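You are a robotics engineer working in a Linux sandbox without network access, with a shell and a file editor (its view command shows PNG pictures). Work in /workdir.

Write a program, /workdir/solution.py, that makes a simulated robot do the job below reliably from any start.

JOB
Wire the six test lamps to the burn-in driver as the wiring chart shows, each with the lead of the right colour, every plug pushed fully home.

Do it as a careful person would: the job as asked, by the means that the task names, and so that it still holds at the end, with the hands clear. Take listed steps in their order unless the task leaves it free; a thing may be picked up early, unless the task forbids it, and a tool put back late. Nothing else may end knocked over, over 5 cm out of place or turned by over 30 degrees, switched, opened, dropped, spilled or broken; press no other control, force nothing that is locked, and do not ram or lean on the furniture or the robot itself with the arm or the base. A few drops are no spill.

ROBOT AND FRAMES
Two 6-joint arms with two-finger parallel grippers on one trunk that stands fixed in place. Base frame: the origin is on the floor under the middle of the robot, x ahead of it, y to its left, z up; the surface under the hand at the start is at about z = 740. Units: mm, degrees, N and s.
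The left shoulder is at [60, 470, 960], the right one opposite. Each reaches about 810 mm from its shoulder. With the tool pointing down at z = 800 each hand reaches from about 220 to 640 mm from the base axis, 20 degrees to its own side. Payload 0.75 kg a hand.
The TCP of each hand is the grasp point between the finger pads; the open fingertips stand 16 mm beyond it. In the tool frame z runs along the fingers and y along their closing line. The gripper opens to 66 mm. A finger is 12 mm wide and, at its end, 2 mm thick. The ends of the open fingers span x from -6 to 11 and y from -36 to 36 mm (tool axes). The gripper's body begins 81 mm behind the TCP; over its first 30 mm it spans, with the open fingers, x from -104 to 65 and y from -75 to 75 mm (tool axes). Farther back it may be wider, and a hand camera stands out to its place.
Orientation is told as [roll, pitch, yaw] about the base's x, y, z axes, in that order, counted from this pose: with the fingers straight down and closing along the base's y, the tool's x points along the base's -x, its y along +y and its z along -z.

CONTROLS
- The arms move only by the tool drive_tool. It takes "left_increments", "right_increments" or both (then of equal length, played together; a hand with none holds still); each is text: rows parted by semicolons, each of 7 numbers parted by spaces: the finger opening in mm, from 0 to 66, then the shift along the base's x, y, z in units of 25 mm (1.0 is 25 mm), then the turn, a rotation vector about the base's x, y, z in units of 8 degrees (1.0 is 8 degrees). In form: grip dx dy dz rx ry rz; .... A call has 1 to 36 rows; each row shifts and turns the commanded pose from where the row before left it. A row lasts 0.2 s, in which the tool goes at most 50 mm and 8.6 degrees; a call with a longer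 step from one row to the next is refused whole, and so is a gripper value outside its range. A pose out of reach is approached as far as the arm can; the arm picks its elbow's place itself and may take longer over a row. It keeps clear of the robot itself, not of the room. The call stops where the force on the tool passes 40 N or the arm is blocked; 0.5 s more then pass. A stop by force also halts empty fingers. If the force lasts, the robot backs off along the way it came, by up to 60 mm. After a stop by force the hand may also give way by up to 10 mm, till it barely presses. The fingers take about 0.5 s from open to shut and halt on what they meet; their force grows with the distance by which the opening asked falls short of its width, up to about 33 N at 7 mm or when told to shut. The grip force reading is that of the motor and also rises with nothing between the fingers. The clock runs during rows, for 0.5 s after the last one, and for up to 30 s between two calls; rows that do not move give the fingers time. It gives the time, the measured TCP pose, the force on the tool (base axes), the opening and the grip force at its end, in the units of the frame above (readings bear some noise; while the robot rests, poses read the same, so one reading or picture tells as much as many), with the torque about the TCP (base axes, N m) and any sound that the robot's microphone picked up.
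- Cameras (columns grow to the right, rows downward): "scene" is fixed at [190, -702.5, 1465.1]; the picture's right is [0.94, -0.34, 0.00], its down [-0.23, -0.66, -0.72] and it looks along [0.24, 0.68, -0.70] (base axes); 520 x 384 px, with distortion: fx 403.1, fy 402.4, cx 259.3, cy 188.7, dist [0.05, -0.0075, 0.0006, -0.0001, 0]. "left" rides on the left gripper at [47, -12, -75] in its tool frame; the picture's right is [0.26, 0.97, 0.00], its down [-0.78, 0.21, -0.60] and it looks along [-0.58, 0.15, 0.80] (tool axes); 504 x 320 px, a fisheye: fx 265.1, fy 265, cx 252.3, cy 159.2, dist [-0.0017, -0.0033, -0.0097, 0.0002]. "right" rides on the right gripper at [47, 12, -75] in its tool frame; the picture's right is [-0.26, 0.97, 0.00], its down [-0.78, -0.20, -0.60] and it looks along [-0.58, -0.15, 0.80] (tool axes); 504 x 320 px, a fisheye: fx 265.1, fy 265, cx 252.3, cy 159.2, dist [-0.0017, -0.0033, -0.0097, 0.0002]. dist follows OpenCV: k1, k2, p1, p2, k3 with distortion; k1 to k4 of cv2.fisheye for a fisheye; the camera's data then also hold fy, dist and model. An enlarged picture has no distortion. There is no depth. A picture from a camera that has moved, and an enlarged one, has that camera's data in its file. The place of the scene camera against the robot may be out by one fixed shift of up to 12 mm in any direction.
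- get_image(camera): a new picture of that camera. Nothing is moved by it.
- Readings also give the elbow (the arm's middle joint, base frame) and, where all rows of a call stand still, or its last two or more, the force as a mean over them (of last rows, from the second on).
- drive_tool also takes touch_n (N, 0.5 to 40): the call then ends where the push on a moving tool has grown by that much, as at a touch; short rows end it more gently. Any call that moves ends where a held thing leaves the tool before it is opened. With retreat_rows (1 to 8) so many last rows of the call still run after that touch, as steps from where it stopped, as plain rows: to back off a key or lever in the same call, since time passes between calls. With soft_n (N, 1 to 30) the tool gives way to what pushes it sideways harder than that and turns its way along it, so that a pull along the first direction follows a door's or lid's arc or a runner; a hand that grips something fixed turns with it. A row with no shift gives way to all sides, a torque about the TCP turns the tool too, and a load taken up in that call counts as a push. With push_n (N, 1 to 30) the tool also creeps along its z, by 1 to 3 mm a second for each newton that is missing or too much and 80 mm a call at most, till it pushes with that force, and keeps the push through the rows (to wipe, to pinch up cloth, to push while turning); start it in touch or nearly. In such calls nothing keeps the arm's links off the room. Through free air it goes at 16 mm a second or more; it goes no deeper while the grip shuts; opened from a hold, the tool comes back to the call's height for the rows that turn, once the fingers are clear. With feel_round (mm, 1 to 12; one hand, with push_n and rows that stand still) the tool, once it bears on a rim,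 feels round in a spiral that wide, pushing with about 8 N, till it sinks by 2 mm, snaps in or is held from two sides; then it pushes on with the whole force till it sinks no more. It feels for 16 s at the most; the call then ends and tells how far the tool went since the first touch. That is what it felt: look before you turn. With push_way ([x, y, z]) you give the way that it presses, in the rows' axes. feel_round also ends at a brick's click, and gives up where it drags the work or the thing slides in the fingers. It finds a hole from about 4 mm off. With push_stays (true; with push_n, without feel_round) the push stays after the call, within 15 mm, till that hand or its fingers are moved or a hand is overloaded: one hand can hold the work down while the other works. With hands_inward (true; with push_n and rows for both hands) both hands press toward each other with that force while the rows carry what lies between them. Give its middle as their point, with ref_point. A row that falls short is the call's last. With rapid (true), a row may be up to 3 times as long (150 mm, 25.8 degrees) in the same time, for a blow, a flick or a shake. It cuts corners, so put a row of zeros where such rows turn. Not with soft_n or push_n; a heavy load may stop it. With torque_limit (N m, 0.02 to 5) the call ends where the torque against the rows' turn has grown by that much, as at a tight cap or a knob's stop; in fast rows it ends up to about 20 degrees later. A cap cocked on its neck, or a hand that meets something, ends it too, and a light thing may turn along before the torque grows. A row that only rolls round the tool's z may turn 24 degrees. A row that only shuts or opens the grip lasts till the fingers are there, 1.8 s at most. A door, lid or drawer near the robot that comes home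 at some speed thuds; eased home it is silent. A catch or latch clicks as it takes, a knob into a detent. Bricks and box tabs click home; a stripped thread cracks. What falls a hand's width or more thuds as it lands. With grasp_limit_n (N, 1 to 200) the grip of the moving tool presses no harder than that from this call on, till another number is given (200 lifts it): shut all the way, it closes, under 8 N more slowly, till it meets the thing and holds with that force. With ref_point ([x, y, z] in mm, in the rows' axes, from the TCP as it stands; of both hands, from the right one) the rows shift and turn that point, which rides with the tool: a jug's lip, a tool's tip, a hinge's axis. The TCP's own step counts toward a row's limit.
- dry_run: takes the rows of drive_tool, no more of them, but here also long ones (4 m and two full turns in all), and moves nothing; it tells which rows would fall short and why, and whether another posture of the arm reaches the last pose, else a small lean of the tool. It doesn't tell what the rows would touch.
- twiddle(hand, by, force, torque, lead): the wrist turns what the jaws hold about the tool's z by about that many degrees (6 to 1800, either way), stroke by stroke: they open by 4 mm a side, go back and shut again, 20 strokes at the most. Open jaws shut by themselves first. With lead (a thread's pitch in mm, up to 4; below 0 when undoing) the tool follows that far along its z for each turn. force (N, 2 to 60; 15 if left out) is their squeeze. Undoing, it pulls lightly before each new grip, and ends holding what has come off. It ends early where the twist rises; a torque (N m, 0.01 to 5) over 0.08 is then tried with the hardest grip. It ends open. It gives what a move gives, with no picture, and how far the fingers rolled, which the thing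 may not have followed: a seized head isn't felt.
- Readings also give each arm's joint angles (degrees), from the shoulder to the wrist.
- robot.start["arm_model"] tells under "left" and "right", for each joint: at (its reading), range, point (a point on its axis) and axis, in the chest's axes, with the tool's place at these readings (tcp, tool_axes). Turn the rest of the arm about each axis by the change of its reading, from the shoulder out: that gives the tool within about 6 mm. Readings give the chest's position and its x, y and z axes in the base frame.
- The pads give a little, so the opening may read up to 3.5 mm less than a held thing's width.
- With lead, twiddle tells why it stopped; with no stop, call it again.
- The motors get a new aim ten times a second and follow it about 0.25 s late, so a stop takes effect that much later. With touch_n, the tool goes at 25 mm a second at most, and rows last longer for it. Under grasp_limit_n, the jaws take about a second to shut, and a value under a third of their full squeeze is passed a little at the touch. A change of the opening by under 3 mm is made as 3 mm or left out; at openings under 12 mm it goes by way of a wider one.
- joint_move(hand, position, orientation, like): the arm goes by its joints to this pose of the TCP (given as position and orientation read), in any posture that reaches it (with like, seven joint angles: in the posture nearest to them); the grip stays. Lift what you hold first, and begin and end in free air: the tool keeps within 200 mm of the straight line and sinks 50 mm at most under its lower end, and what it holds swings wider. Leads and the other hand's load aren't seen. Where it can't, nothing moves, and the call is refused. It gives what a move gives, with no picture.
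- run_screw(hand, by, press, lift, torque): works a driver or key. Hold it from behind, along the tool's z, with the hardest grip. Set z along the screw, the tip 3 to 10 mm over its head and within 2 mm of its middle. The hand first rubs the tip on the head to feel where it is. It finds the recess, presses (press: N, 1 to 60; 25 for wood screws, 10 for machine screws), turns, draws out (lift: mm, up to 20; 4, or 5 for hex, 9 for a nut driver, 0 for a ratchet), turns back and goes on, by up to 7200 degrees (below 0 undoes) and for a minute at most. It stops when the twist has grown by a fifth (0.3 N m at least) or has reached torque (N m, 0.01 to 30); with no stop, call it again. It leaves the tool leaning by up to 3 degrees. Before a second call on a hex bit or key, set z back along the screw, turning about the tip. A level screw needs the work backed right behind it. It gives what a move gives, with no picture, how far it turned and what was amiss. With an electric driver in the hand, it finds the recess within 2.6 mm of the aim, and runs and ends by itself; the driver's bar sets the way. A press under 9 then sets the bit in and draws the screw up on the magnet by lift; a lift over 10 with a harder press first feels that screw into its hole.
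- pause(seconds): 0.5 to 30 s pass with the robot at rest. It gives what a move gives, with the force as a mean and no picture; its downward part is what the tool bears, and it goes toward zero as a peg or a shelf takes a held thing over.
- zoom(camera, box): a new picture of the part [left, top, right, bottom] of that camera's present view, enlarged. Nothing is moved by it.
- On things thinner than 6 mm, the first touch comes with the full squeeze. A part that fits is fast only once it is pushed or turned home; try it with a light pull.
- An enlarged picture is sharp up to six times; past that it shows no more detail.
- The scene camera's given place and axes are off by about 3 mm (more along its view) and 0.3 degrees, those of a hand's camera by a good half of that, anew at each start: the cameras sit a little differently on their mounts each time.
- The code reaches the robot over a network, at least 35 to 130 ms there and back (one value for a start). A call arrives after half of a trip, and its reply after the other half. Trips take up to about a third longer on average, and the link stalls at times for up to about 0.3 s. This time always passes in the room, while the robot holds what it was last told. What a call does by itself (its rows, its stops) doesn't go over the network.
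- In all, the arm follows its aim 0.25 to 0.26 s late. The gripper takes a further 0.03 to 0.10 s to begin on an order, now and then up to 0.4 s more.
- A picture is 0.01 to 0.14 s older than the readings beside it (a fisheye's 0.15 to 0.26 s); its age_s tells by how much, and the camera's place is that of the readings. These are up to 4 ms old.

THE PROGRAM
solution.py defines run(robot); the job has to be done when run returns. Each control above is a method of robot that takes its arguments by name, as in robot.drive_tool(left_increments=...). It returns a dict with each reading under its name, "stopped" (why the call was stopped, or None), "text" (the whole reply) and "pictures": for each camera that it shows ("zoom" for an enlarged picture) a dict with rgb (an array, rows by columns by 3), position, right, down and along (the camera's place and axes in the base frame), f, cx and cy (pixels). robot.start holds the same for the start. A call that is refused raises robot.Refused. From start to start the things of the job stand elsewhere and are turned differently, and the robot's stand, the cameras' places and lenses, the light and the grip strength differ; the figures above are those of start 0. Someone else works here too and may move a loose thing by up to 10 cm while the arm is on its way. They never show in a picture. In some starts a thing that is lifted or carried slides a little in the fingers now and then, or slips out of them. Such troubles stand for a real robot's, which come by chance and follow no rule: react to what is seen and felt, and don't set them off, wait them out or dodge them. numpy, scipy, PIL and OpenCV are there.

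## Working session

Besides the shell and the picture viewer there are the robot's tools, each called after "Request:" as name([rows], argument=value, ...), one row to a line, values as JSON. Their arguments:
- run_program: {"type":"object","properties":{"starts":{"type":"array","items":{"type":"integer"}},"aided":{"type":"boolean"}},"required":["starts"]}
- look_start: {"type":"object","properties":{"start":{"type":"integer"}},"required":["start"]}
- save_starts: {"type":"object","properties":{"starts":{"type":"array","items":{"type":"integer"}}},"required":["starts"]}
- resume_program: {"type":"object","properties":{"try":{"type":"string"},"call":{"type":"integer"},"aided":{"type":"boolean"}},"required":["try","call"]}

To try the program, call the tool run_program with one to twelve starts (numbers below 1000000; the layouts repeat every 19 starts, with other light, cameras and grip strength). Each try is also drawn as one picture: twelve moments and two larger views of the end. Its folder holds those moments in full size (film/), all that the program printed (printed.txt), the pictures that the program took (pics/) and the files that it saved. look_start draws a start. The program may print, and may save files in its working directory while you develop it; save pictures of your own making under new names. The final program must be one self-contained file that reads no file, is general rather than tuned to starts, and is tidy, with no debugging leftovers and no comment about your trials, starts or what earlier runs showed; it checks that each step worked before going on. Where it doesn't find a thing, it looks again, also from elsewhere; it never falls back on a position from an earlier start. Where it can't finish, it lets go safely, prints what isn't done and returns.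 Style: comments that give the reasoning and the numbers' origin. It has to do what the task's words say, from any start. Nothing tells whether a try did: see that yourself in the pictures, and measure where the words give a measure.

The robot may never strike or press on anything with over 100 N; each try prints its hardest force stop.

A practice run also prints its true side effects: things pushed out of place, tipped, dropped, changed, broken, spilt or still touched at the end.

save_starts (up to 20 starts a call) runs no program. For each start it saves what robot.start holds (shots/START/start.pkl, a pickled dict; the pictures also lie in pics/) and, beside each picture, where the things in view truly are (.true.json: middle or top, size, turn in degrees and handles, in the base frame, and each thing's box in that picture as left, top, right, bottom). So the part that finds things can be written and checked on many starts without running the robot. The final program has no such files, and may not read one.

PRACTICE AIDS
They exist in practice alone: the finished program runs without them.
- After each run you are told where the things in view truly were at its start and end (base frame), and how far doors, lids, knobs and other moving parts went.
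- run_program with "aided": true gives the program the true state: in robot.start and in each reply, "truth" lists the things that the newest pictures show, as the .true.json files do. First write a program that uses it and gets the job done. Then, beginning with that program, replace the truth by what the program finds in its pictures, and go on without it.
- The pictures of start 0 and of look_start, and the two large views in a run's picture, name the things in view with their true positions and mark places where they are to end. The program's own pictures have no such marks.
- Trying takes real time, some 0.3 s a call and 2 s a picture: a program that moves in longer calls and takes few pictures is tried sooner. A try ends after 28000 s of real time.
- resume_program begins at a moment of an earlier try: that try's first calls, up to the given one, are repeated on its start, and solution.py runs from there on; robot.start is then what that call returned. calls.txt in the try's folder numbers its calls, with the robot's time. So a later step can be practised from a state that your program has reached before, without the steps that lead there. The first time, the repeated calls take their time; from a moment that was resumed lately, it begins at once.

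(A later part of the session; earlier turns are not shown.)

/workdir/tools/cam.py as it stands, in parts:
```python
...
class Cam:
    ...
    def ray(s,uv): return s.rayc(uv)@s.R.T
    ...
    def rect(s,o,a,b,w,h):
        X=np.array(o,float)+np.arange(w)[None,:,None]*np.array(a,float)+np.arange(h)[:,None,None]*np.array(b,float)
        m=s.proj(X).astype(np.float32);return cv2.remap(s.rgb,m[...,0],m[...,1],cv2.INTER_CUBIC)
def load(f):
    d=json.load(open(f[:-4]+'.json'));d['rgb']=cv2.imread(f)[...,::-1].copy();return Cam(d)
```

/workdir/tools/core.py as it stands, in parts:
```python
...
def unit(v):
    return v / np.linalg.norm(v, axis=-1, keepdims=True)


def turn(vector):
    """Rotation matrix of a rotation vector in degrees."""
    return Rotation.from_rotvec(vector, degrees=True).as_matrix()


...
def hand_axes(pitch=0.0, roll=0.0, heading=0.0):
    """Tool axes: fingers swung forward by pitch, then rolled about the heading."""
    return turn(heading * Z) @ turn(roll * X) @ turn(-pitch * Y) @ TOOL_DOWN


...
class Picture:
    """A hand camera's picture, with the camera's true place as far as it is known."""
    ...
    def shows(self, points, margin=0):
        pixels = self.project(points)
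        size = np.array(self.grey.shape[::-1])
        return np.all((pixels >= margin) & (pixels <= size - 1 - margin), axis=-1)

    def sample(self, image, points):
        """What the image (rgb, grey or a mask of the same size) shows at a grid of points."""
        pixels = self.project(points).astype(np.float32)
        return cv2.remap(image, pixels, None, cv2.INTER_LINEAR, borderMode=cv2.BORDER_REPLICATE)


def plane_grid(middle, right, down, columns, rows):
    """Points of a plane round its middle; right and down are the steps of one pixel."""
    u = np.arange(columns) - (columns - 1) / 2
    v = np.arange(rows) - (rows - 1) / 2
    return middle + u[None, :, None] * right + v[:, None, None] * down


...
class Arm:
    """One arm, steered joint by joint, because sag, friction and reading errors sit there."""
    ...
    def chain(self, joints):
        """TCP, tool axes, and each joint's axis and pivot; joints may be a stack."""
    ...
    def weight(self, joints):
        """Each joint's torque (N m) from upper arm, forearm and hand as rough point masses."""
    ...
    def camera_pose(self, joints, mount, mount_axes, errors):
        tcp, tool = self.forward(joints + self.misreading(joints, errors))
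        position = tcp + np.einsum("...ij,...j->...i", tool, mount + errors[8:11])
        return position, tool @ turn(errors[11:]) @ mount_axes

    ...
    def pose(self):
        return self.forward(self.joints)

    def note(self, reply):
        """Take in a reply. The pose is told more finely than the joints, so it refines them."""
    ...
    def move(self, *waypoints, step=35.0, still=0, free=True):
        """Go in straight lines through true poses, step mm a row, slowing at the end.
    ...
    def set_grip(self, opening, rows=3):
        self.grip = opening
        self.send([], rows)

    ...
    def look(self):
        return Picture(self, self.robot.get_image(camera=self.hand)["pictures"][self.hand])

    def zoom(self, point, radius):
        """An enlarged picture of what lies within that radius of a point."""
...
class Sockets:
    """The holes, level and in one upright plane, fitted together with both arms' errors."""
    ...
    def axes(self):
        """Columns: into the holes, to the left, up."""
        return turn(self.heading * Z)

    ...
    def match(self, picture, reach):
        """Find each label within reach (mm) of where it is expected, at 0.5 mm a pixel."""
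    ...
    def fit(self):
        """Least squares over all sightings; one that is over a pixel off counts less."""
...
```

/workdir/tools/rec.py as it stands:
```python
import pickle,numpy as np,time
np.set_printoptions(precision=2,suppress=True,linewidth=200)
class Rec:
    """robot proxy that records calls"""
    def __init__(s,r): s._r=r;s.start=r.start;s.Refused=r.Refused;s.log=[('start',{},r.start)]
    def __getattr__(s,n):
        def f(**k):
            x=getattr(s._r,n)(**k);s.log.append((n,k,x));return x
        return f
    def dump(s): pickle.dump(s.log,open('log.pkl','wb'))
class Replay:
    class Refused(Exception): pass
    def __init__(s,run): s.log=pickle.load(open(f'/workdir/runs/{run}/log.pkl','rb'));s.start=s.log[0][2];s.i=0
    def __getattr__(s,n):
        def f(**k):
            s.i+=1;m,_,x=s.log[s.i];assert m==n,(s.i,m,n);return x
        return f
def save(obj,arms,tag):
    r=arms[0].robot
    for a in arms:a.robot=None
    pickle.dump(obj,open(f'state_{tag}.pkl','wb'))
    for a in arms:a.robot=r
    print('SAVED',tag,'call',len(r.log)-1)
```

Request:
run_program(starts=[0,1], aided=true)

```text
start 0: the program ran to its end; ended at 58 s after 42 calls; force stops 0; side effects: none; picture: runs/019_start0/film.png
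truly, at the start (base frame, mm): red lead middle [332.0, 166.0, 745.0]; red plug middle [446.0, 146.0, 747.0], turned -117.0 degrees; red plug middle [445.0, 91.0, 747.0], turned -116.0 degrees; yellow lead middle [291.0, 231.0, 744.0]; yellow plug middle [430.0, 257.0, 747.0], turned -90.0 degrees; yellow plug middle [395.0, 195.0, 747.0], turned -84.0 degrees; blue lead middle [348.0, 21.0, 743.0]; blue plug middle [473.0, 45.0, 747.0], turned -93.0 degrees; blue plug middle [470.0, -15.0, 747.0], turned -93.0 degrees; white lead middle [271.0, -367.0, 743.0]; white plug middle [387.0, -314.0, 747.0], turned -79.0 degrees; white plug middle [398.0, -373.0, 747.0], turned -79.0 degrees; green lead middle [358.0, -130.0, 743.0]; green plug middle [483.0, -102.0, 747.0], turned -91.0 degrees; green plug middle [480.0, -163.0, 747.0], turned -92.0 degrees; black lead middle [276.0, -220.0, 760.0]
truly, at the end (base frame, mm): red lead middle [332.0, 166.0, 745.0]; red plug middle [446.0, 146.0, 747.0], turned -117.0 degrees; red plug middle [445.0, 91.0, 747.0], turned -116.0 degrees; yellow lead middle [291.0, 231.0, 744.0]; yellow plug middle [430.0, 257.0, 747.0], turned -90.0 degrees; yellow plug middle [395.0, 195.0, 747.0], turned -84.0 degrees; blue lead middle [348.0, 21.0, 743.0]; blue plug middle [473.0, 45.0, 747.0], turned -93.0 degrees; blue plug middle [470.0, -15.0, 747.0], turned -93.0 degrees; white lead middle [271.0, -367.0, 743.0]; white plug middle [387.0, -314.0, 747.0], turned -79.0 degrees; white plug middle [398.0, -373.0, 747.0], turned -79.0 degrees; green lead middle [358.0, -130.0, 743.0]; green plug middle [483.0, -102.0, 747.0], turned -91.0 degrees; green plug middle [480.0, -163.0, 747.0], turned -92.0 degrees; black lead middle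 [276.0, -220.0, 760.0]
ht_joint angles: [52.3, 19.0, 0.0, 77.0, -0.1, 84.9, 52.1]
right_elbow: [154.0, -348.0, 1223.9]
chest position: [0.0, 0.1, 960.0]
chest axes: [[1.0, 0.0001, 0.0], [-0.0001, 1.0, 0.0], [0.0, 0.0, 1.0]] [ 0.6 -1.6 -7.4] 1.5
ght_joint angles: [15.6, -5.8, 0.0, 117.7, 0.0, 69.7, 15.4]
right_elbow: [88.0, -462.1, 1263.9]
chest position: [0.0, 0.1, 960.0]
chest axes: [[1.0, -0.0001, 0.0], [0.0001, 1.0, 0.0], [0.0, 0.0, 1.0]] [ 0.3  1.1 -7.3] 3.1
l err [-0.1  1.2 -1.3] [ 0.17  0.5  -0.19]
l err [-0.5  -0.01  0.2 ] [-0.14  0.17  0.15]
l err [-0.89 -0.73 -1.99] [ 0.43  0.09 -0.02]
l err [ 0.41 -0.44  0.05] [-0.31  0.11  0.24]
l err [-0.31 -0.14  1.75] [ 0.03 -0.01  0.1 ]
l err [ 0.78  1.02 -0.63] [ 0.32 -0.04 -0.03]
l err [ 0.43 -0.01 -0.04] [ 0.36 -0.16 -0.01]
l err [ 0.26  0.03 -1.56] [ 0.05 -0.16 -0.2 ]
l err [ 0.09  0.72 -0.48] [-0.02 -0.13 -0.31]
l err [-1.12  0.47  0.75] [0.06 0.25 0.03]
l err [-0.69  0.09  0.31] [-0.21 -0.19  0.09]
l err [0.57 0.52 1.8 ] [-0.   -0.08 -0.24]
cpu 2.373104899
r err [-0.7  0.5 -2.9] [-0.33  0.5  -0.23]
r err [-0.5 -1.3  0.3] [ 0.06  0.13 -0.15]
r err [ 0.61  0.29 -1.2 ] [ 0.08 -0.29  0.06]
r err [-0.11  0.49 -1.03] [-0.16  0.16  0.05]
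r err [-0.57 -0.83 -0.23] [ 0.14  0.14 -0.37]
r err [-0.46 -0.18  0.27] [ 0.19 -0.15  0.21]
r err [-0.64 -0.11  0.34] [ 0.02  0.07 -0.16]
r err [ 0.06  0.71 -0.6 ] [-0.   -0.03 -0.1 ]
r err [-0.34  1.42  0.29] [ 0.05 -0.1   0.18]
cpu 1.9676702379999997
SAVED s call 42
['1A46B235CD', '1AB23C', '1AB23', 'ABC', '1625', '12', '435C', 'BC', 'BC', 'A', 'A', '146B235CFDE', '4B23C', '435', '1623D', 'D', 'D', 'FE', 'F']
531.708546541697 0.9160453247963781 [81.07 80.07 90.61 40.02 40.43 40.11 40.15 40.09 89.96 79.75 79.73]
[-0.68 -0.07  0.86  0.11 -0.22  0.83 -0.43 -0.23  0.12  0.39 -3.26 -0.19  0.06 -0.02] [-0.14 -1.14 -0.6  -0.23 -0.25 -0.15  0.19  1.16  0.62  0.29  0.06  0.26]
[-0.07  0.34 -1.13  1.37 -0.05  0.86  0.04 -0.11  0.84 -1.53  1.07 -0.11  0.11  0.04] [-0.17 -1.07 -0.6  -0.25 -0.31 -0.27  0.07  0.99  0.48  0.12  0.36  0.05]
res [0.21 0.72 1.51] 57.8

start 1: the program ran to its end; ended at 58 s after 44 calls; force stops 0; side effects: none; picture: runs/019_start1/film.png
truly, at the start (base frame, mm): red lead middle [294.0, 73.0, 743.0]; red plug middle [402.0, 140.0, 747.0], turned -72.0 degrees; red plug middle [421.0, 84.0, 747.0], turned -72.0 degrees; yellow lead middle [302.0, 297.0, 743.0]; yellow plug middle [420.0, 249.0, 747.0], turned -126.0 degrees; yellow plug middle [385.0, 200.0, 747.0], turned -126.0 degrees; blue lead middle [368.0, 59.0, 747.0]; blue plug middle [493.0, 43.0, 747.0], turned -112.0 degrees; blue plug middle [471.0, -13.0, 747.0], turned -112.0 degrees; white lead middle [362.0, -363.0, 743.0]; white plug middle [480.0, -318.0, 747.0], turned -83.0 degrees; white plug middle [488.0, -378.0, 747.0], turned -83.0 degrees; green lead middle [332.0, -132.0, 743.0]; green plug middle [456.0, -103.0, 747.0], turned -90.0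 degrees; green plug middle [455.0, -163.0, 747.0], turned -90.0 degrees; black lead middle [327.0, -273.0, 743.0]
truly, at the end (base frame, mm): red lead middle [294.0, 73.0, 743.0]; red plug middle [402.0, 140.0, 747.0], turned -72.0 degrees; red plug middle [421.0, 84.0, 747.0], turned -72.0 degrees; yellow lead middle [302.0, 297.0, 743.0]; yellow plug middle [420.0, 249.0, 747.0], turned -126.0 degrees; yellow plug middle [385.0, 200.0, 747.0], turned -126.0 degrees; blue lead middle [368.0, 59.0, 747.0]; blue plug middle [493.0, 43.0, 747.0], turned -112.0 degrees; blue plug middle [471.0, -13.0, 747.0], turned -112.0 degrees; white lead middle [362.0, -363.0, 743.0]; white plug middle [480.0, -318.0, 747.0], turned -83.0 degrees; white plug middle [488.0, -378.0, 747.0], turned -83.0 degrees; green lead middle [332.0, -132.0, 743.0]; green plug middle [456.0, -103.0, 747.0], turned -90.0 degrees; green plug middle [455.0, -163.0, 747.0], turned -90.0 degrees; black lead middle [327.0, -273.0, 743.0]
t_joint angles: [41.8, 12.8, 0.0, 85.7, 0.4, 82.2, 41.7]
right_elbow: [153.0, -387.0, 1239.0]
chest position: [-0.2, -0.0, 959.9]
chest axes: [[1.0, 0.0001, 0.0], [-0.0001, 1.0, 0.0], [0.0, 0.0, 1.0]] [-0.  -1.6 -7.8] 1.7
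t_joint angles: [15.7, -5.8, 0.0, 117.9, 0.3, 69.5, 15.5]
right_elbow: [87.9, -461.9, 1264.0]
chest position: [-0.2, -0.0, 959.9]
chest axes: [[1.0, -0.0001, 0.0], [0.0001, 1.0, 0.0], [0.0, 0.0, 1.0]] [-0.4  2.2 -8.6] 3.1
l err [-1.4  0.5 -0.7] [0.16 0.3  0.11]
l err [-0.67  0.08 -0.28] [ 0.06  0.08 -0.13]
l err [-0.48  0.19 -0.53] [0.18 0.04 0.13]
l err [-0.38 -0.3  -0.56] [-0.2   0.33 -0.17]
l err [-0.42  1.67 -0.12] [-0.05  0.17  0.25]
l err [-0.78  0.33 -1.39] [ 0.29 -0.03 -0.13]
l err [-0.86  0.96 -0.83] [ 0.16 -0.05 -0.04]
l err [-0.65  1.45 -1.18] [-0.07  0.15  0.25]
l err [-0.03  0.34  0.29] [-0.03 -0.28 -0.02]
l err [-0.23 -0.19 -0.12] [0.13 0.18 0.1 ]
l err [ 0.01 -0.52 -0.63] [-0.27  0.02 -0.17]
l err [0.2  0.24 0.68] [-0.06 -0.62 -0.02]
cpu 2.1539338900000002
r err [-1.2 -1.  -0.7] [ 0.   0.4 -0.2]
r err [-0.54 -0.25 -1.15] [ 0.26  0.05 -0.08]
r err [-0.76 -0.69 -0.3 ] [-0.1   0.09 -0.25]
r err [ 0.42  0.39 -1.2 ] [-0.11  0.03 -0.06]
r err [-0.16  0.   -1.72] [-0.1   0.16  0.2 ]
r err [-0.15 -0.84 -0.27] [-0.19  0.3   0.05]
r err [0.31 0.45 0.41] [-0.06 -0.28 -0.05]
r err [-0.48 -0.2   0.32] [-0.07 -0.01  0.14]
r err [-0.16  0.71 -1.  ] [ 0.13 -0.11  0.07]
r err [0.28 1.   1.68] [ 0.16 -0.21 -0.06]
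cpu 2.1927912189999996
SAVED s call 44
['4A16B235CED', '4A1B23C', 'A1B23', 'ABC', '1625', '12', '4B3C', 'BC', 'BC', 'A', 'A', '416B235CEFD', '416235ED', '4B23C', '435', '162D', 'D', 'D', 'EF', 'F']
532.2865364010872 -0.8960722538891938 [79.62 79.42 89.81 40.11 40.08 39.95 40.07 40.12 90.3  80.   80.42]
[ 0.74  0.18 -0.27  0.96 -2.72  1.9   0.1  -0.22  0.72 -0.01 -0.29 -0.27  0.14 -0.02] [-0.13 -0.98 -0.78 -0.29 -0.08 -0.15  0.12  1.26  0.15  0.12  0.48  0.18]
[ 0.62  0.36 -0.07 -4.69  0.87 -0.97  0.08  0.15 -0.68  2.1   0.92  0.02 -0.07 -0.06] [-0.21 -1.09 -0.54 -0.3  -0.23 -0.28  0.14  1.12  0.38  0.14  0.29  0.18]
res [0.26 0.51 1.27] 58.1
```

```bash
cd /workdir; cat >> tools/rec.py <<'E'
def restore(R,f):
    obj=pickle.load(open('/workdir/runs/'+f,'rb'))
    for a in obj[0]: a.robot=R
    return obj
E
cat > solution.py <<'E'
import sys; sys.path.insert(0,'/workdir/tools')
from core import *
from rec import *
def run(robot):
    R=Rec(robot);arms,S=restore(R,'019_start1/state_s.pkl');P={}
    for a in arms:
        a.move((np.array([400,a.side*250,1000.]),hand_axes(0,0,0)))
        for g in(66,30,12):
            a.set_grip(g,4);P[a.hand,g]=a.look();P[a.hand,g].opening=a.opening
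        P[a.hand,'z']=a.zoom(a.pose[0],30);P[a.hand,'z'].opening=a.opening;a.grip=66;a.move(a.rest)
    a=arms[0];c=np.array([402,140,747.])
    a.move((c+[60,15,70],hand_axes(-15,0,18)),still=2);P['top']=a.zoom(c,28)
    a.move((c+[0,0,80],hand_axes(20,0,18)),(c+[-5,0,30],hand_axes(20,0,18)),still=2);P['back']=a.zoom(c,28)
    c=np.array([420,249,747.]);u=np.array([np.cos(np.radians(-126)),np.sin(np.radians(-126)),0])
    a.move((c+[0,0,100],hand_axes(0,0,-40)),(c+[0,0,100],hand_axes(0,0,-110)),(c-u*20+[0,0,35],hand_axes(35,0,-126)),still=2);P['side']=a.zoom(c,28);print(a.joints)
    save((arms,S,P),arms,'p')
E
```

```text
(no output)
```

Request:
resume_program(try="019_start1", call=44)

```text
start 1: the program ran to its end; ended at 88 s after 24 calls; force stops 0; side effects: none; picture: runs/020_start1/film.png
truly, at the start (base frame, mm): red lead middle [294.0, 73.0, 743.0]; red plug middle [402.0, 140.0, 747.0], turned -72.0 degrees; red plug middle [421.0, 84.0, 747.0], turned -72.0 degrees; yellow lead middle [302.0, 297.0, 743.0]; yellow plug middle [420.0, 249.0, 747.0], turned -126.0 degrees; yellow plug middle [385.0, 200.0, 747.0], turned -126.0 degrees; blue lead middle [368.0, 59.0, 747.0]; blue plug middle [493.0, 43.0, 747.0], turned -112.0 degrees; blue plug middle [471.0, -13.0, 747.0], turned -112.0 degrees; white lead middle [362.0, -363.0, 743.0]; white plug middle [480.0, -318.0, 747.0], turned -83.0 degrees; white plug middle [488.0, -378.0, 747.0], turned -83.0 degrees; green lead middle [332.0, -132.0, 743.0]; green plug middle [456.0, -103.0, 747.0], turned -90.0 degrees; green plug middle [455.0, -163.0, 747.0], turned -90.0 degrees; black lead middle [327.0, -273.0, 743.0]
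truly, at the end (base frame, mm): red lead middle [294.0, 73.0, 743.0]; red plug middle [402.0, 140.0, 747.0], turned -72.0 degrees; red plug middle [421.0, 84.0, 747.0], turned -72.0 degrees; yellow lead middle [302.0, 297.0, 743.0]; yellow plug middle [420.0, 249.0, 747.0], turned -126.0 degrees; yellow plug middle [385.0, 200.0, 747.0], turned -126.0 degrees; blue lead middle [368.0, 59.0, 747.0]; blue plug middle [493.0, 43.0, 747.0], turned -112.0 degrees; blue plug middle [471.0, -13.0, 747.0], turned -112.0 degrees; white lead middle [362.0, -363.0, 743.0]; white plug middle [480.0, -318.0, 747.0], turned -83.0 degrees; white plug middle [488.0, -378.0, 747.0], turned -83.0 degrees; green lead middle [332.0, -132.0, 743.0]; green plug middle [456.0, -103.0, 747.0], turned -90.0 degrees; green plug middle [455.0, -163.0, 747.0], turned -90.0 degrees; black lead middle [327.0, -273.0, 743.0]
[  14.35   39.51   94.08   35.57   65.5  -132.6 ]
SAVED p call 24
```

```bash
cd /workdir; python3 - <<'E'
import sys; sys.path.insert(0,'tools')
from core import *; from rec import *
arms,S,P=restore(None,'020_start1/state_p.pkl')
def grid(im,s):
    im=np.ascontiguousarray(np.clip(im*1.2,0,255).astype(np.uint8));h,w=im.shape[:2]
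    for x in range(-25,26,5):
        for y in range(-10,11,5): cv2.circle(im,(int(w/2+x*s),int(h/2+y*s)),3 if x==y==0 else 1,(255,255,255),-1)
    return im
A=turn(18*Z);a=grid(P['top'].sample(P['top'].rgb,plane_grid(np.array([402,140,747.]),A[:,0]/14,-A[:,1]/14,756,340)),14)
A=turn(-36*Z);c=np.array([420,249,747.]);v=unit(np.cross(A[:,0],c-P['side'].position));print(v,unit(np.array([402,140,747.])-P['top'].position));b=grid(P['side'].sample(P['side'].rgb,plane_grid(c,A[:,0]/14,v/14,756,340)),14)
r=[np.hstack([P[h,g].rgb for g in(66,30,12)]) for h in('left','right')]
cv2.imwrite('tmp/a.png',np.vstack([np.hstack([a,b]),*r])[...,::-1].astype(np.uint8))
print([(k,p.opening) for k,p in P.items() if hasattr(p,'opening')])
E
```

```text
[ 0.34  0.46 -0.82] [-0.25  0.03 -0.97]
[(('left', 66), 66.1), (('left', 30), 30.1), (('left', 12), 11.9), (('left', 'z'), 11.9), (('right', 66), 66.1), (('right', 30), 30.1), (('right', 12), 11.9), (('right', 'z'), 11.9)]
```

View /workdir/tmp/a.png

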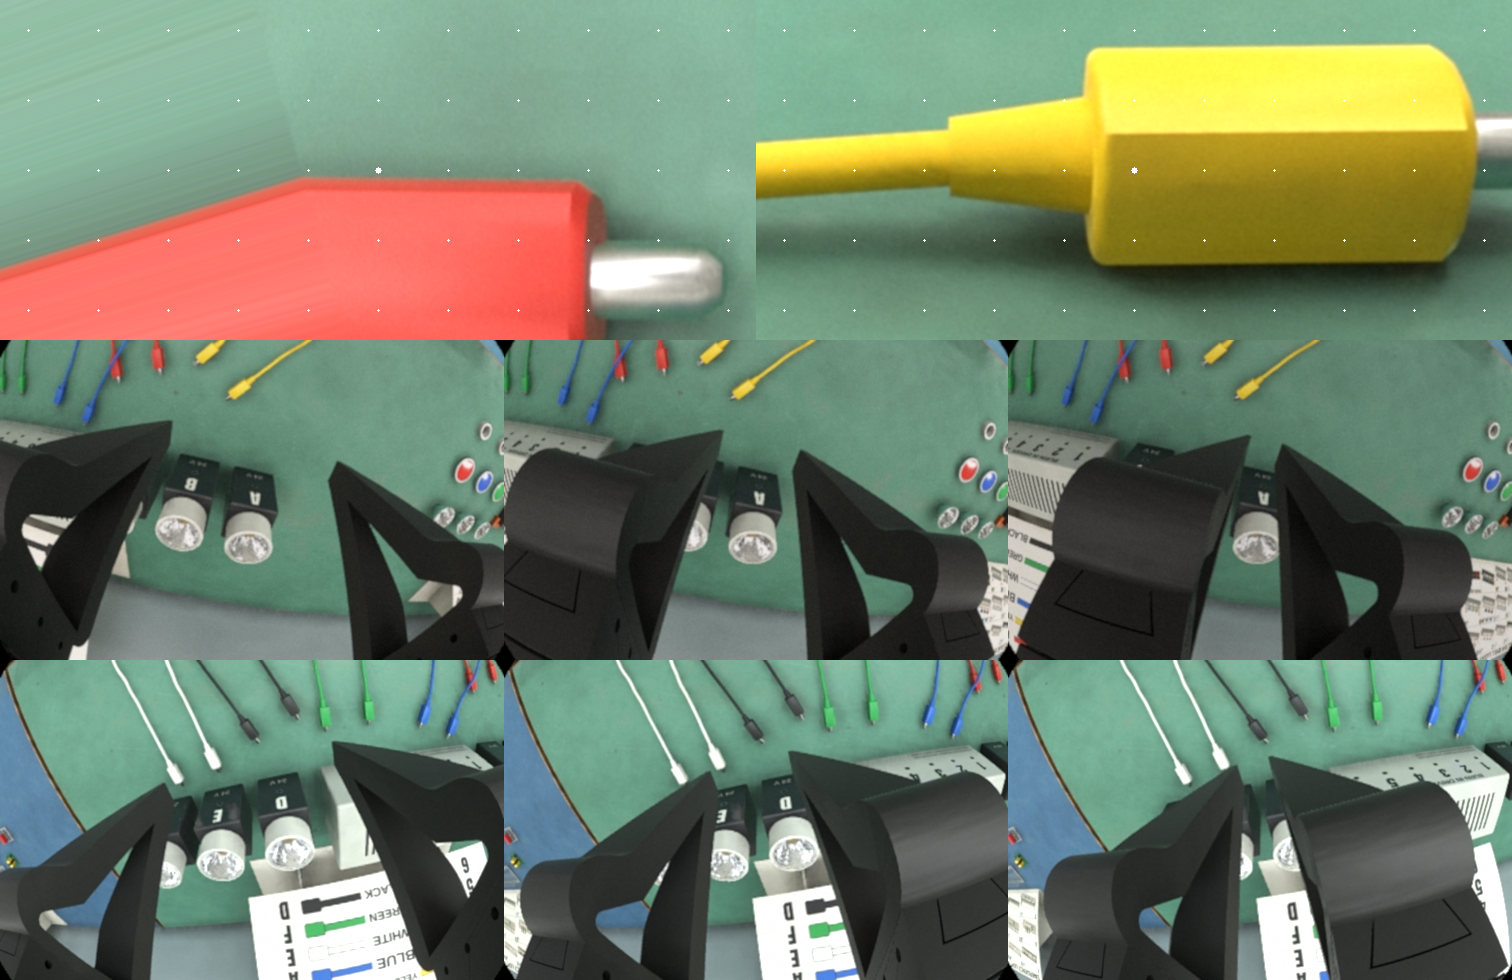

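```bash
cd /workdir; cat > tools/ba4.py <<'E'
import sys; sys.path.insert(0,'/workdir/tools')
from core import *; from rec import *
import types
B=pickle.load(open('/workdir/tmp/ba2.pkl','rb'));N='ABC123456DEF'
def load(s):
    L=pickle.load(open(f'/workdir/runs/018_start{s}/log.pkl','rb'));R=types.SimpleNamespace(start=L[0][2]);arms={h:Arm(R,h) for h in('left','right')};V=[]
    Xs,A,_=B[s]
    for a,e in zip(arms.values(),A): a.errors[:14]=np.r_[e[:6],e[9:11],e[12:18]]
    for l in L[1:]:
        if l[0]=='go': a=arms[l[1]];q=a.read_joints;a.note(l[4]);a.dq=np.sign(a.read_joints-q)
        elif l[1]!='scene': V.append(Picture(arms[l[1]],l[2]['pictures']['zoom' if l[0]=='zoom' else l[1]]));V[-1].dq=arms[l[1]].dq
    S=Sockets(list(arms.values()));k=np.polyfit(Xs[:,1],Xs[:,0],1);S.heading=-np.degrees(k[0]);S.distance=k[1];S.along={n:x@S.axes[:,1] for n,x in zip(N,Xs)}
    for r in(6,3):
        for p in V: S.match(p,r)
        S.fit()
    return S,V
if __name__=='__main__':
  for s in (0,1,4,8):
    S,V=load(s);yy=dict(zip(N,np.array([350,270,190,100,60,20,-20,-60,-100,-190,-270,-350])-50))
    for a in S.arms:
        q,m,ma,lab,ry,dq=map(np.array,zip(*[(p.joints,p.mount,p.mount_axes,[532,yy[n],811],r,p.dq) for p,v in S.sightings.items() if p.arm is a for n,r in v.items()]))
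        w=a.weight(q)
        for name,on in(('base',[]),('tilt',[17,18]),('links',[19,20,21]),('backl',[22,23,24,25,26,27]),('gravbl',[28,29])):
            sig=np.r_[Arm.ERROR_SIZES[:14],[10]*3,[1e-4]*13];sig[on]=1 if name!='links' else 3
            def f(x):
                qq=q+dq*x[22:28]+np.r_[0,0,0,x[28:30],0]*np.tanh(w/.1)
                eye,ax=a.camera_pose(qq,m,ma,x[:14]);_,tool,h,pv=a.chain(q)
                eye=eye+x[14:17]+unit(pv[2]-pv[1])*x[19]+unit(pv[4]-pv[2])*x[20]+h[1]*x[21];T=turn([x[17],x[18],0]);c=np.array([500,0,800]);eye=(eye-c)@T.T+c;ax=T@ax
                e=(unit(np.einsum('ni,nij->nj',lab-eye,ax))-ry)*265;f.m=np.linalg.norm(e,axis=1)
                return np.r_[(e/(1+f.m[:,None]**2)**.3).ravel(),.3*x/sig]
            r=least_squares(f,np.r_[a.errors[:14],np.zeros(16)],x_scale=sig);f(r.x)
            print(s,a.hand[0],name,len(q),np.percentile(f.m,[50,90]),r.x[on] if on else r.x[:17])
E
python3 tools/ba4.py
```

```text
0 l base 93 [0.28 0.66] [ 0.27  0.54  1.05  0.2  -0.53  1.21 -0.15 -0.1   1.13  0.24 -0.3  -0.2  -0.03 -0.03  8.93  2.71 10.46]
0 l tilt 93 [0.28 0.64] [-0.06 -0.04]
0 l links 93 [0.28 0.64] [ 0.55 -0.54 -1.09]
0 l backl 93 [0.26 0.61] [ 0.01 -0.   -0.01  0.03  0.02  0.03]
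0 l gravbl 93 [0.28 0.66] [-0.05  0.01]
0 r base 112 [0.34 1.07] [-0.48 -0.04 -0.94  1.44  0.29  1.24 -0.06 -0.03  0.42  1.18 -0.57 -0.12 -0.09 -0.02 -2.44 -1.1  -5.18]
0 r tilt 112 [0.35 1.08] [-0.07  0.03]
0 r links 112 [0.36 0.97] [ 0.63 -0.9   0.74]
0 r backl 112 [0.36 0.73] [-0.03  0.02 -0.01 -0.03 -0.06 -0.03]
0 r gravbl 112 [0.34 1.1 ] [-0.    0.04]
1 l base 99 [0.28 0.71] [-0.22  0.21 -0.19  1.01 -2.79  1.92 -0.04 -0.2   0.47 -0.11 -0.23 -0.23  0.18 -0.01 -7.66  2.16  0.48]
1 l tilt 99 [0.28 0.71] [-0.07 -0.02]
1 l links 99 [0.26 0.67] [ 0.62  0.03 -1.75]
1 l backl 99 [0.25 0.63] [-0.01 -0.01 -0.02 -0.04 -0.02 -0.06]
1 l gravbl 99 [0.27 0.71] [-0.01  0.01]
1 r base 114 [0.3  0.66] [ 1.39  0.74 -0.28 -4.8   0.79 -0.87  0.15  0.08 -1.02  1.46  2.03  0.04  0.18 -0.04  5.19  4.16  3.9 ]
1 r tilt 114 [0.27 0.67] [-0.25  0.01]
1 r links 114 [0.29 0.65] [-0.42 -0.16 -0.65]
1 r backl 114 [0.29 0.64] [ 0.01 -0.01 -0.    0.   -0.02  0.01]
1 r gravbl 114 [0.3  0.64] [0.04 0.01]
4 l base 94 [0.23 0.65] [-0.87 -0.56  0.05  2.85 -0.02 -1.33 -0.07 -0.16  0.3   0.14  1.12 -0.12 -0.19  0.    1.17  2.54 -4.16]
4 l tilt 94 [0.23 0.66] [-0.03  0.02]
4 l links 94 [0.22 0.66] [ 0.24  0.07 -0.61]
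4 l backl 94 [0.23 0.65] [-0.   -0.01 -0.01 -0.   -0.01 -0.01]
4 l gravbl 94 [0.23 0.63] [-0.02 -0.04]
4 r base 113 [0.28 0.78] [-0.92 -0.21 -0.33  2.31 -1.21 -1.55 -0.1  -0.32  0.21  2.47  0.39 -0.05 -0.23 -0.07 -4.78  0.53 -3.47]
4 r tilt 113 [0.22 0.69] [ 0.32 -0.03]
4 r links 113 [0.23 0.72] [-0.78 -0.64 -0.49]
4 r backl 113 [0.27 0.68] [ 0.    0.01 -0.01  0.   -0.   -0.04]
4 r gravbl 113 [0.24 0.82] [ 0.08 -0.02]
8 l base 85 [0.22 0.54] [ 0.71  0.54  0.05 -2.02 -1.27  3.89  0.04  0.02  2.18 -0.49 -0.45 -0.17 -0.14 -0.03 -0.27 -0.37  4.94]
8 l tilt 85 [0.21 0.55] [ 0.08 -0.02]
8 l links 85 [0.19 0.57] [ 0.54 -0.4  -0.69]
8 l backl 85 [0.21 0.47] [-0.01  0.02  0.01 -0.01 -0.   -0.  ]
8 l gravbl 85 [0.22 0.55] [-0.03 -0.01]
8 r base 103 [0.25 0.53] [ 0.08  0.08 -0.31 -0.55  0.5   2.45  0.02  0.06 -0.21  0.65 -0.5  -0.02 -0.1  -0.01  1.9   0.77 -0.56]
8 r tilt 103 [0.25 0.53] [0.02 0.  ]
8 r links 103 [0.24 0.53] [-0.03  0.24  0.53]
8 r backl 103 [0.26 0.52] [-0.   -0.01 -0.01  0.   -0.02  0.01]
8 r gravbl 103 [0.26 0.53] [0. 0.]
```

```bash
cd /workdir; python3 - <<'E'
import sys; sys.path.insert(0,'tools')
from core import *; from rec import *
arms,S,P=restore(None,'020_start1/state_p.pkl')
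o=[]
for h,g,sg in(('right',66,1),('right',66,-1),('left',66,1),('right',12,-1)):
    p=P[h,g];p.position=p.mount;p.axes=p.mount_axes;s=5
    G=plane_grid(np.array([0,sg*g/2,-25.]),X/s,Z/s,380,500);im=p.sample(p.rgb,G)*p.shows(G)[...,None];im=np.ascontiguousarray((255*(im/255)**.55).astype(np.uint8))
    for x in range(-30,31,10):
        for z in range(-70,21,10): cv2.circle(im,(190+x*s,250+(z+25)*s),3 if x==z==0 else 1,(255,255,0),-1)
    o.append(im)
b=np.hstack([P['left','z'].rgb,P['right','z'].rgb,P['back'].rgb,np.zeros((504,8,3))])
cv2.imwrite('tmp/a.png',np.vstack([np.hstack(o),b])[...,::-1].astype(np.uint8))
E
```

```text
(no output)
```

View /workdir/tmp/a.png

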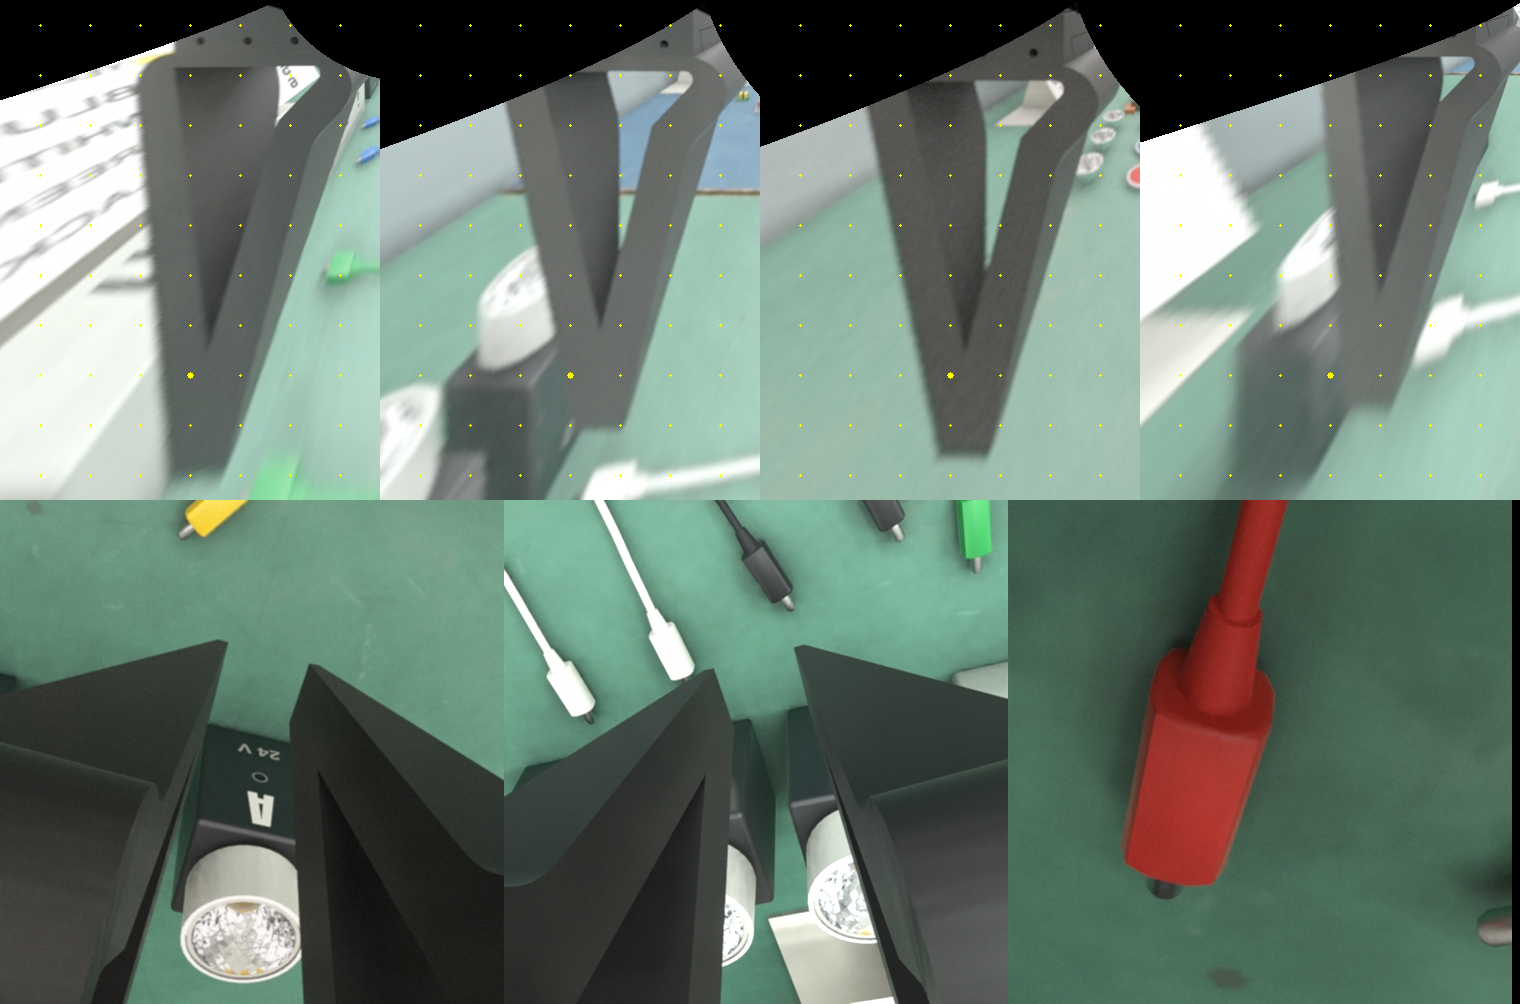

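```bash
cd /workdir; python3 - <<'E'
import sys; sys.path.insert(0,'tools')
from core import *; from rec import *
from cam import load
arms,S,P=restore(None,'020_start1/state_p.pkl')
def grid(im,s):
    im=np.ascontiguousarray(np.clip(im,0,255).astype(np.uint8));h,w=im.shape[:2]
    for x in range(-25,26,5):
        for y in range(-10,11,5): cv2.circle(im,(int(w/2+x*s),int(h/2+y*s)),3 if x==y==0 else 1,(255,255,255),-1)
    return im
A=turn(18*Z);c=np.array([402,140,747.])+A@[1,-8,0];s=20;o=[]
p=P['back'];o.append(grid(1.6*p.sample(p.rgb,plane_grid(c-12*A[:,0],-A[:,1]/s,-Z/s,500,500)),s))
p=P['top'];o.append(grid((p.sample(p.rgb,plane_grid(c+14*A[:,0],-A[:,1]/s,-Z/s,500,500))[...,[1,1,1]]-50)*3,s))
p=load('runs/008_start0/pics/016_zoom.png');c=p.p+p.ray([210,195])[0]*88;o.append(grid(1.8*p.rect(c+[0,12.5,12.5],-Y/s,-Z/s,500,500),s))
cv2.imwrite('tmp/a.png',np.hstack(o)[...,::-1])
E
```

```text
(no output)
```

View /workdir/tmp/a.png

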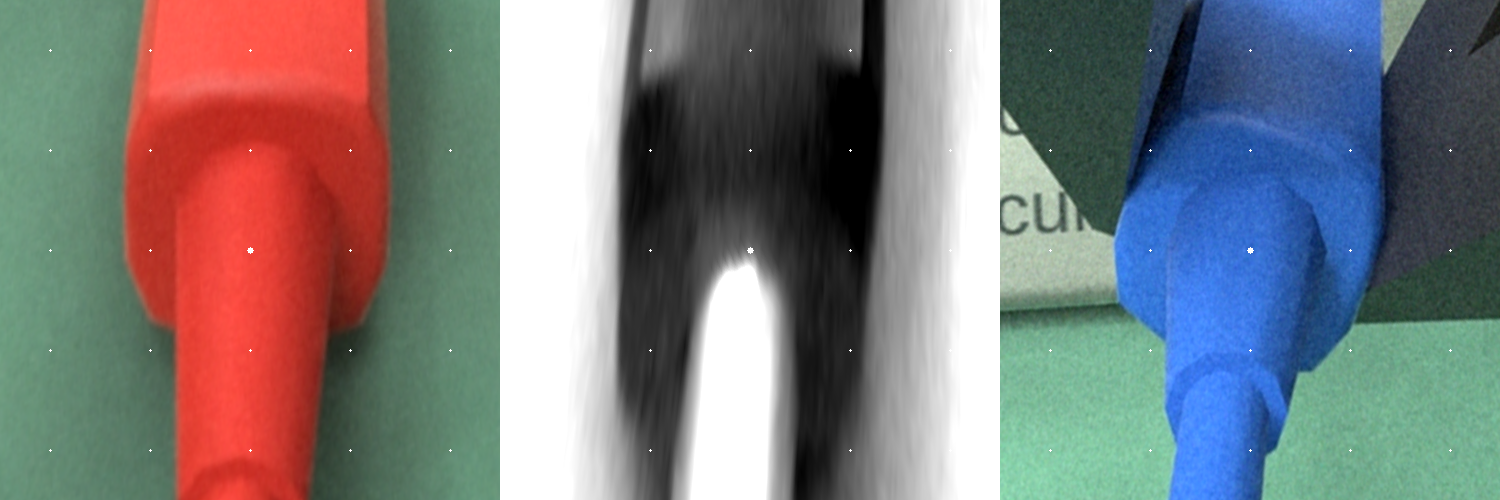

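```bash
cd /workdir; cat > solution.py <<'E'
import sys; sys.path.insert(0,'/workdir/tools')
from core import *
from rec import *
def run(robot):
    R=Rec(robot);arms,S=restore(R,'019_start1/state_s.pkl');l,r=arms;o=[]
    r.grip=12;l.move((np.array([350,300,1000.]),hand_axes(0,0,-90)),(np.array([350,150,1020.]),hand_axes(70,0,-90)))
    for hd,ax in((0,0),(-90,1)):
        r.move((np.array([350,-200,900.]),hand_axes(0,0,hd)),still=2);p,T=r.pose;z=l.zoom(p-T[:,2]*80,140);s=2.5
        im=z.sample(z.rgb,plane_grid(p-T[:,2]*80,T[:,ax]/s,T[:,2]/s,700,520));im=np.ascontiguousarray((255*(im/255)**.6).astype(np.uint8))
        for x in range(-120,121,20):
            for y in range(-180,21,20): cv2.circle(im,(int(350+x*s),int(260+(y+80)*s)),3 if x==y==0 else 1,(255,255,0),-1)
        o.append(im)
    cv2.imwrite('/workdir/tmp/a.png',np.hstack(o)[...,::-1])
E
```

```text
(no output)
```

Request:
resume_program(try="019_start1", call=44)

```text
start 1: the program ran to its end; ended at 71 s after 5 calls; force stops 0; side effects: none; picture: runs/021_start1/film.png
truly, at the start (base frame, mm): red lead middle [294.0, 73.0, 743.0]; red plug middle [402.0, 140.0, 747.0], turned -72.0 degrees; red plug middle [421.0, 84.0, 747.0], turned -72.0 degrees; yellow lead middle [302.0, 297.0, 743.0]; yellow plug middle [420.0, 249.0, 747.0], turned -126.0 degrees; yellow plug middle [385.0, 200.0, 747.0], turned -126.0 degrees; blue lead middle [368.0, 59.0, 747.0]; blue plug middle [493.0, 43.0, 747.0], turned -112.0 degrees; blue plug middle [471.0, -13.0, 747.0], turned -112.0 degrees; white lead middle [362.0, -363.0, 743.0]; white plug middle [480.0, -318.0, 747.0], turned -83.0 degrees; white plug middle [488.0, -378.0, 747.0], turned -83.0 degrees; green lead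 middle [332.0, -132.0, 743.0]; green plug middle [456.0, -103.0, 747.0], turned -90.0 degrees; green plug middle [455.0, -163.0, 747.0], turned -90.0 degrees; black lead middle [327.0, -273.0, 743.0]
truly, at the end (base frame, mm): red lead middle [294.0, 73.0, 743.0]; red plug middle [402.0, 140.0, 747.0], turned -72.0 degrees; red plug middle [421.0, 84.0, 747.0], turned -72.0 degrees; yellow lead middle [302.0, 297.0, 743.0]; yellow plug middle [420.0, 249.0, 747.0], turned -126.0 degrees; yellow plug middle [385.0, 200.0, 747.0], turned -126.0 degrees; blue lead middle [368.0, 59.0, 747.0]; blue plug middle [493.0, 43.0, 747.0], turned -112.0 degrees; blue plug middle [471.0, -13.0, 747.0], turned -112.0 degrees; white lead middle [362.0, -363.0, 743.0]; white plug middle [480.0, -318.0, 747.0], turned -83.0 degrees; white plug middle [488.0, -378.0, 747.0], turned -83.0 degrees; green lead middle [332.0, -132.0, 743.0]; green plug middle [456.0, -103.0, 747.0], turned -90.0 degrees; green plug middle [455.0, -163.0, 747.0], turned -90.0 degrees; black lead middle [327.0, -273.0, 743.0]
```

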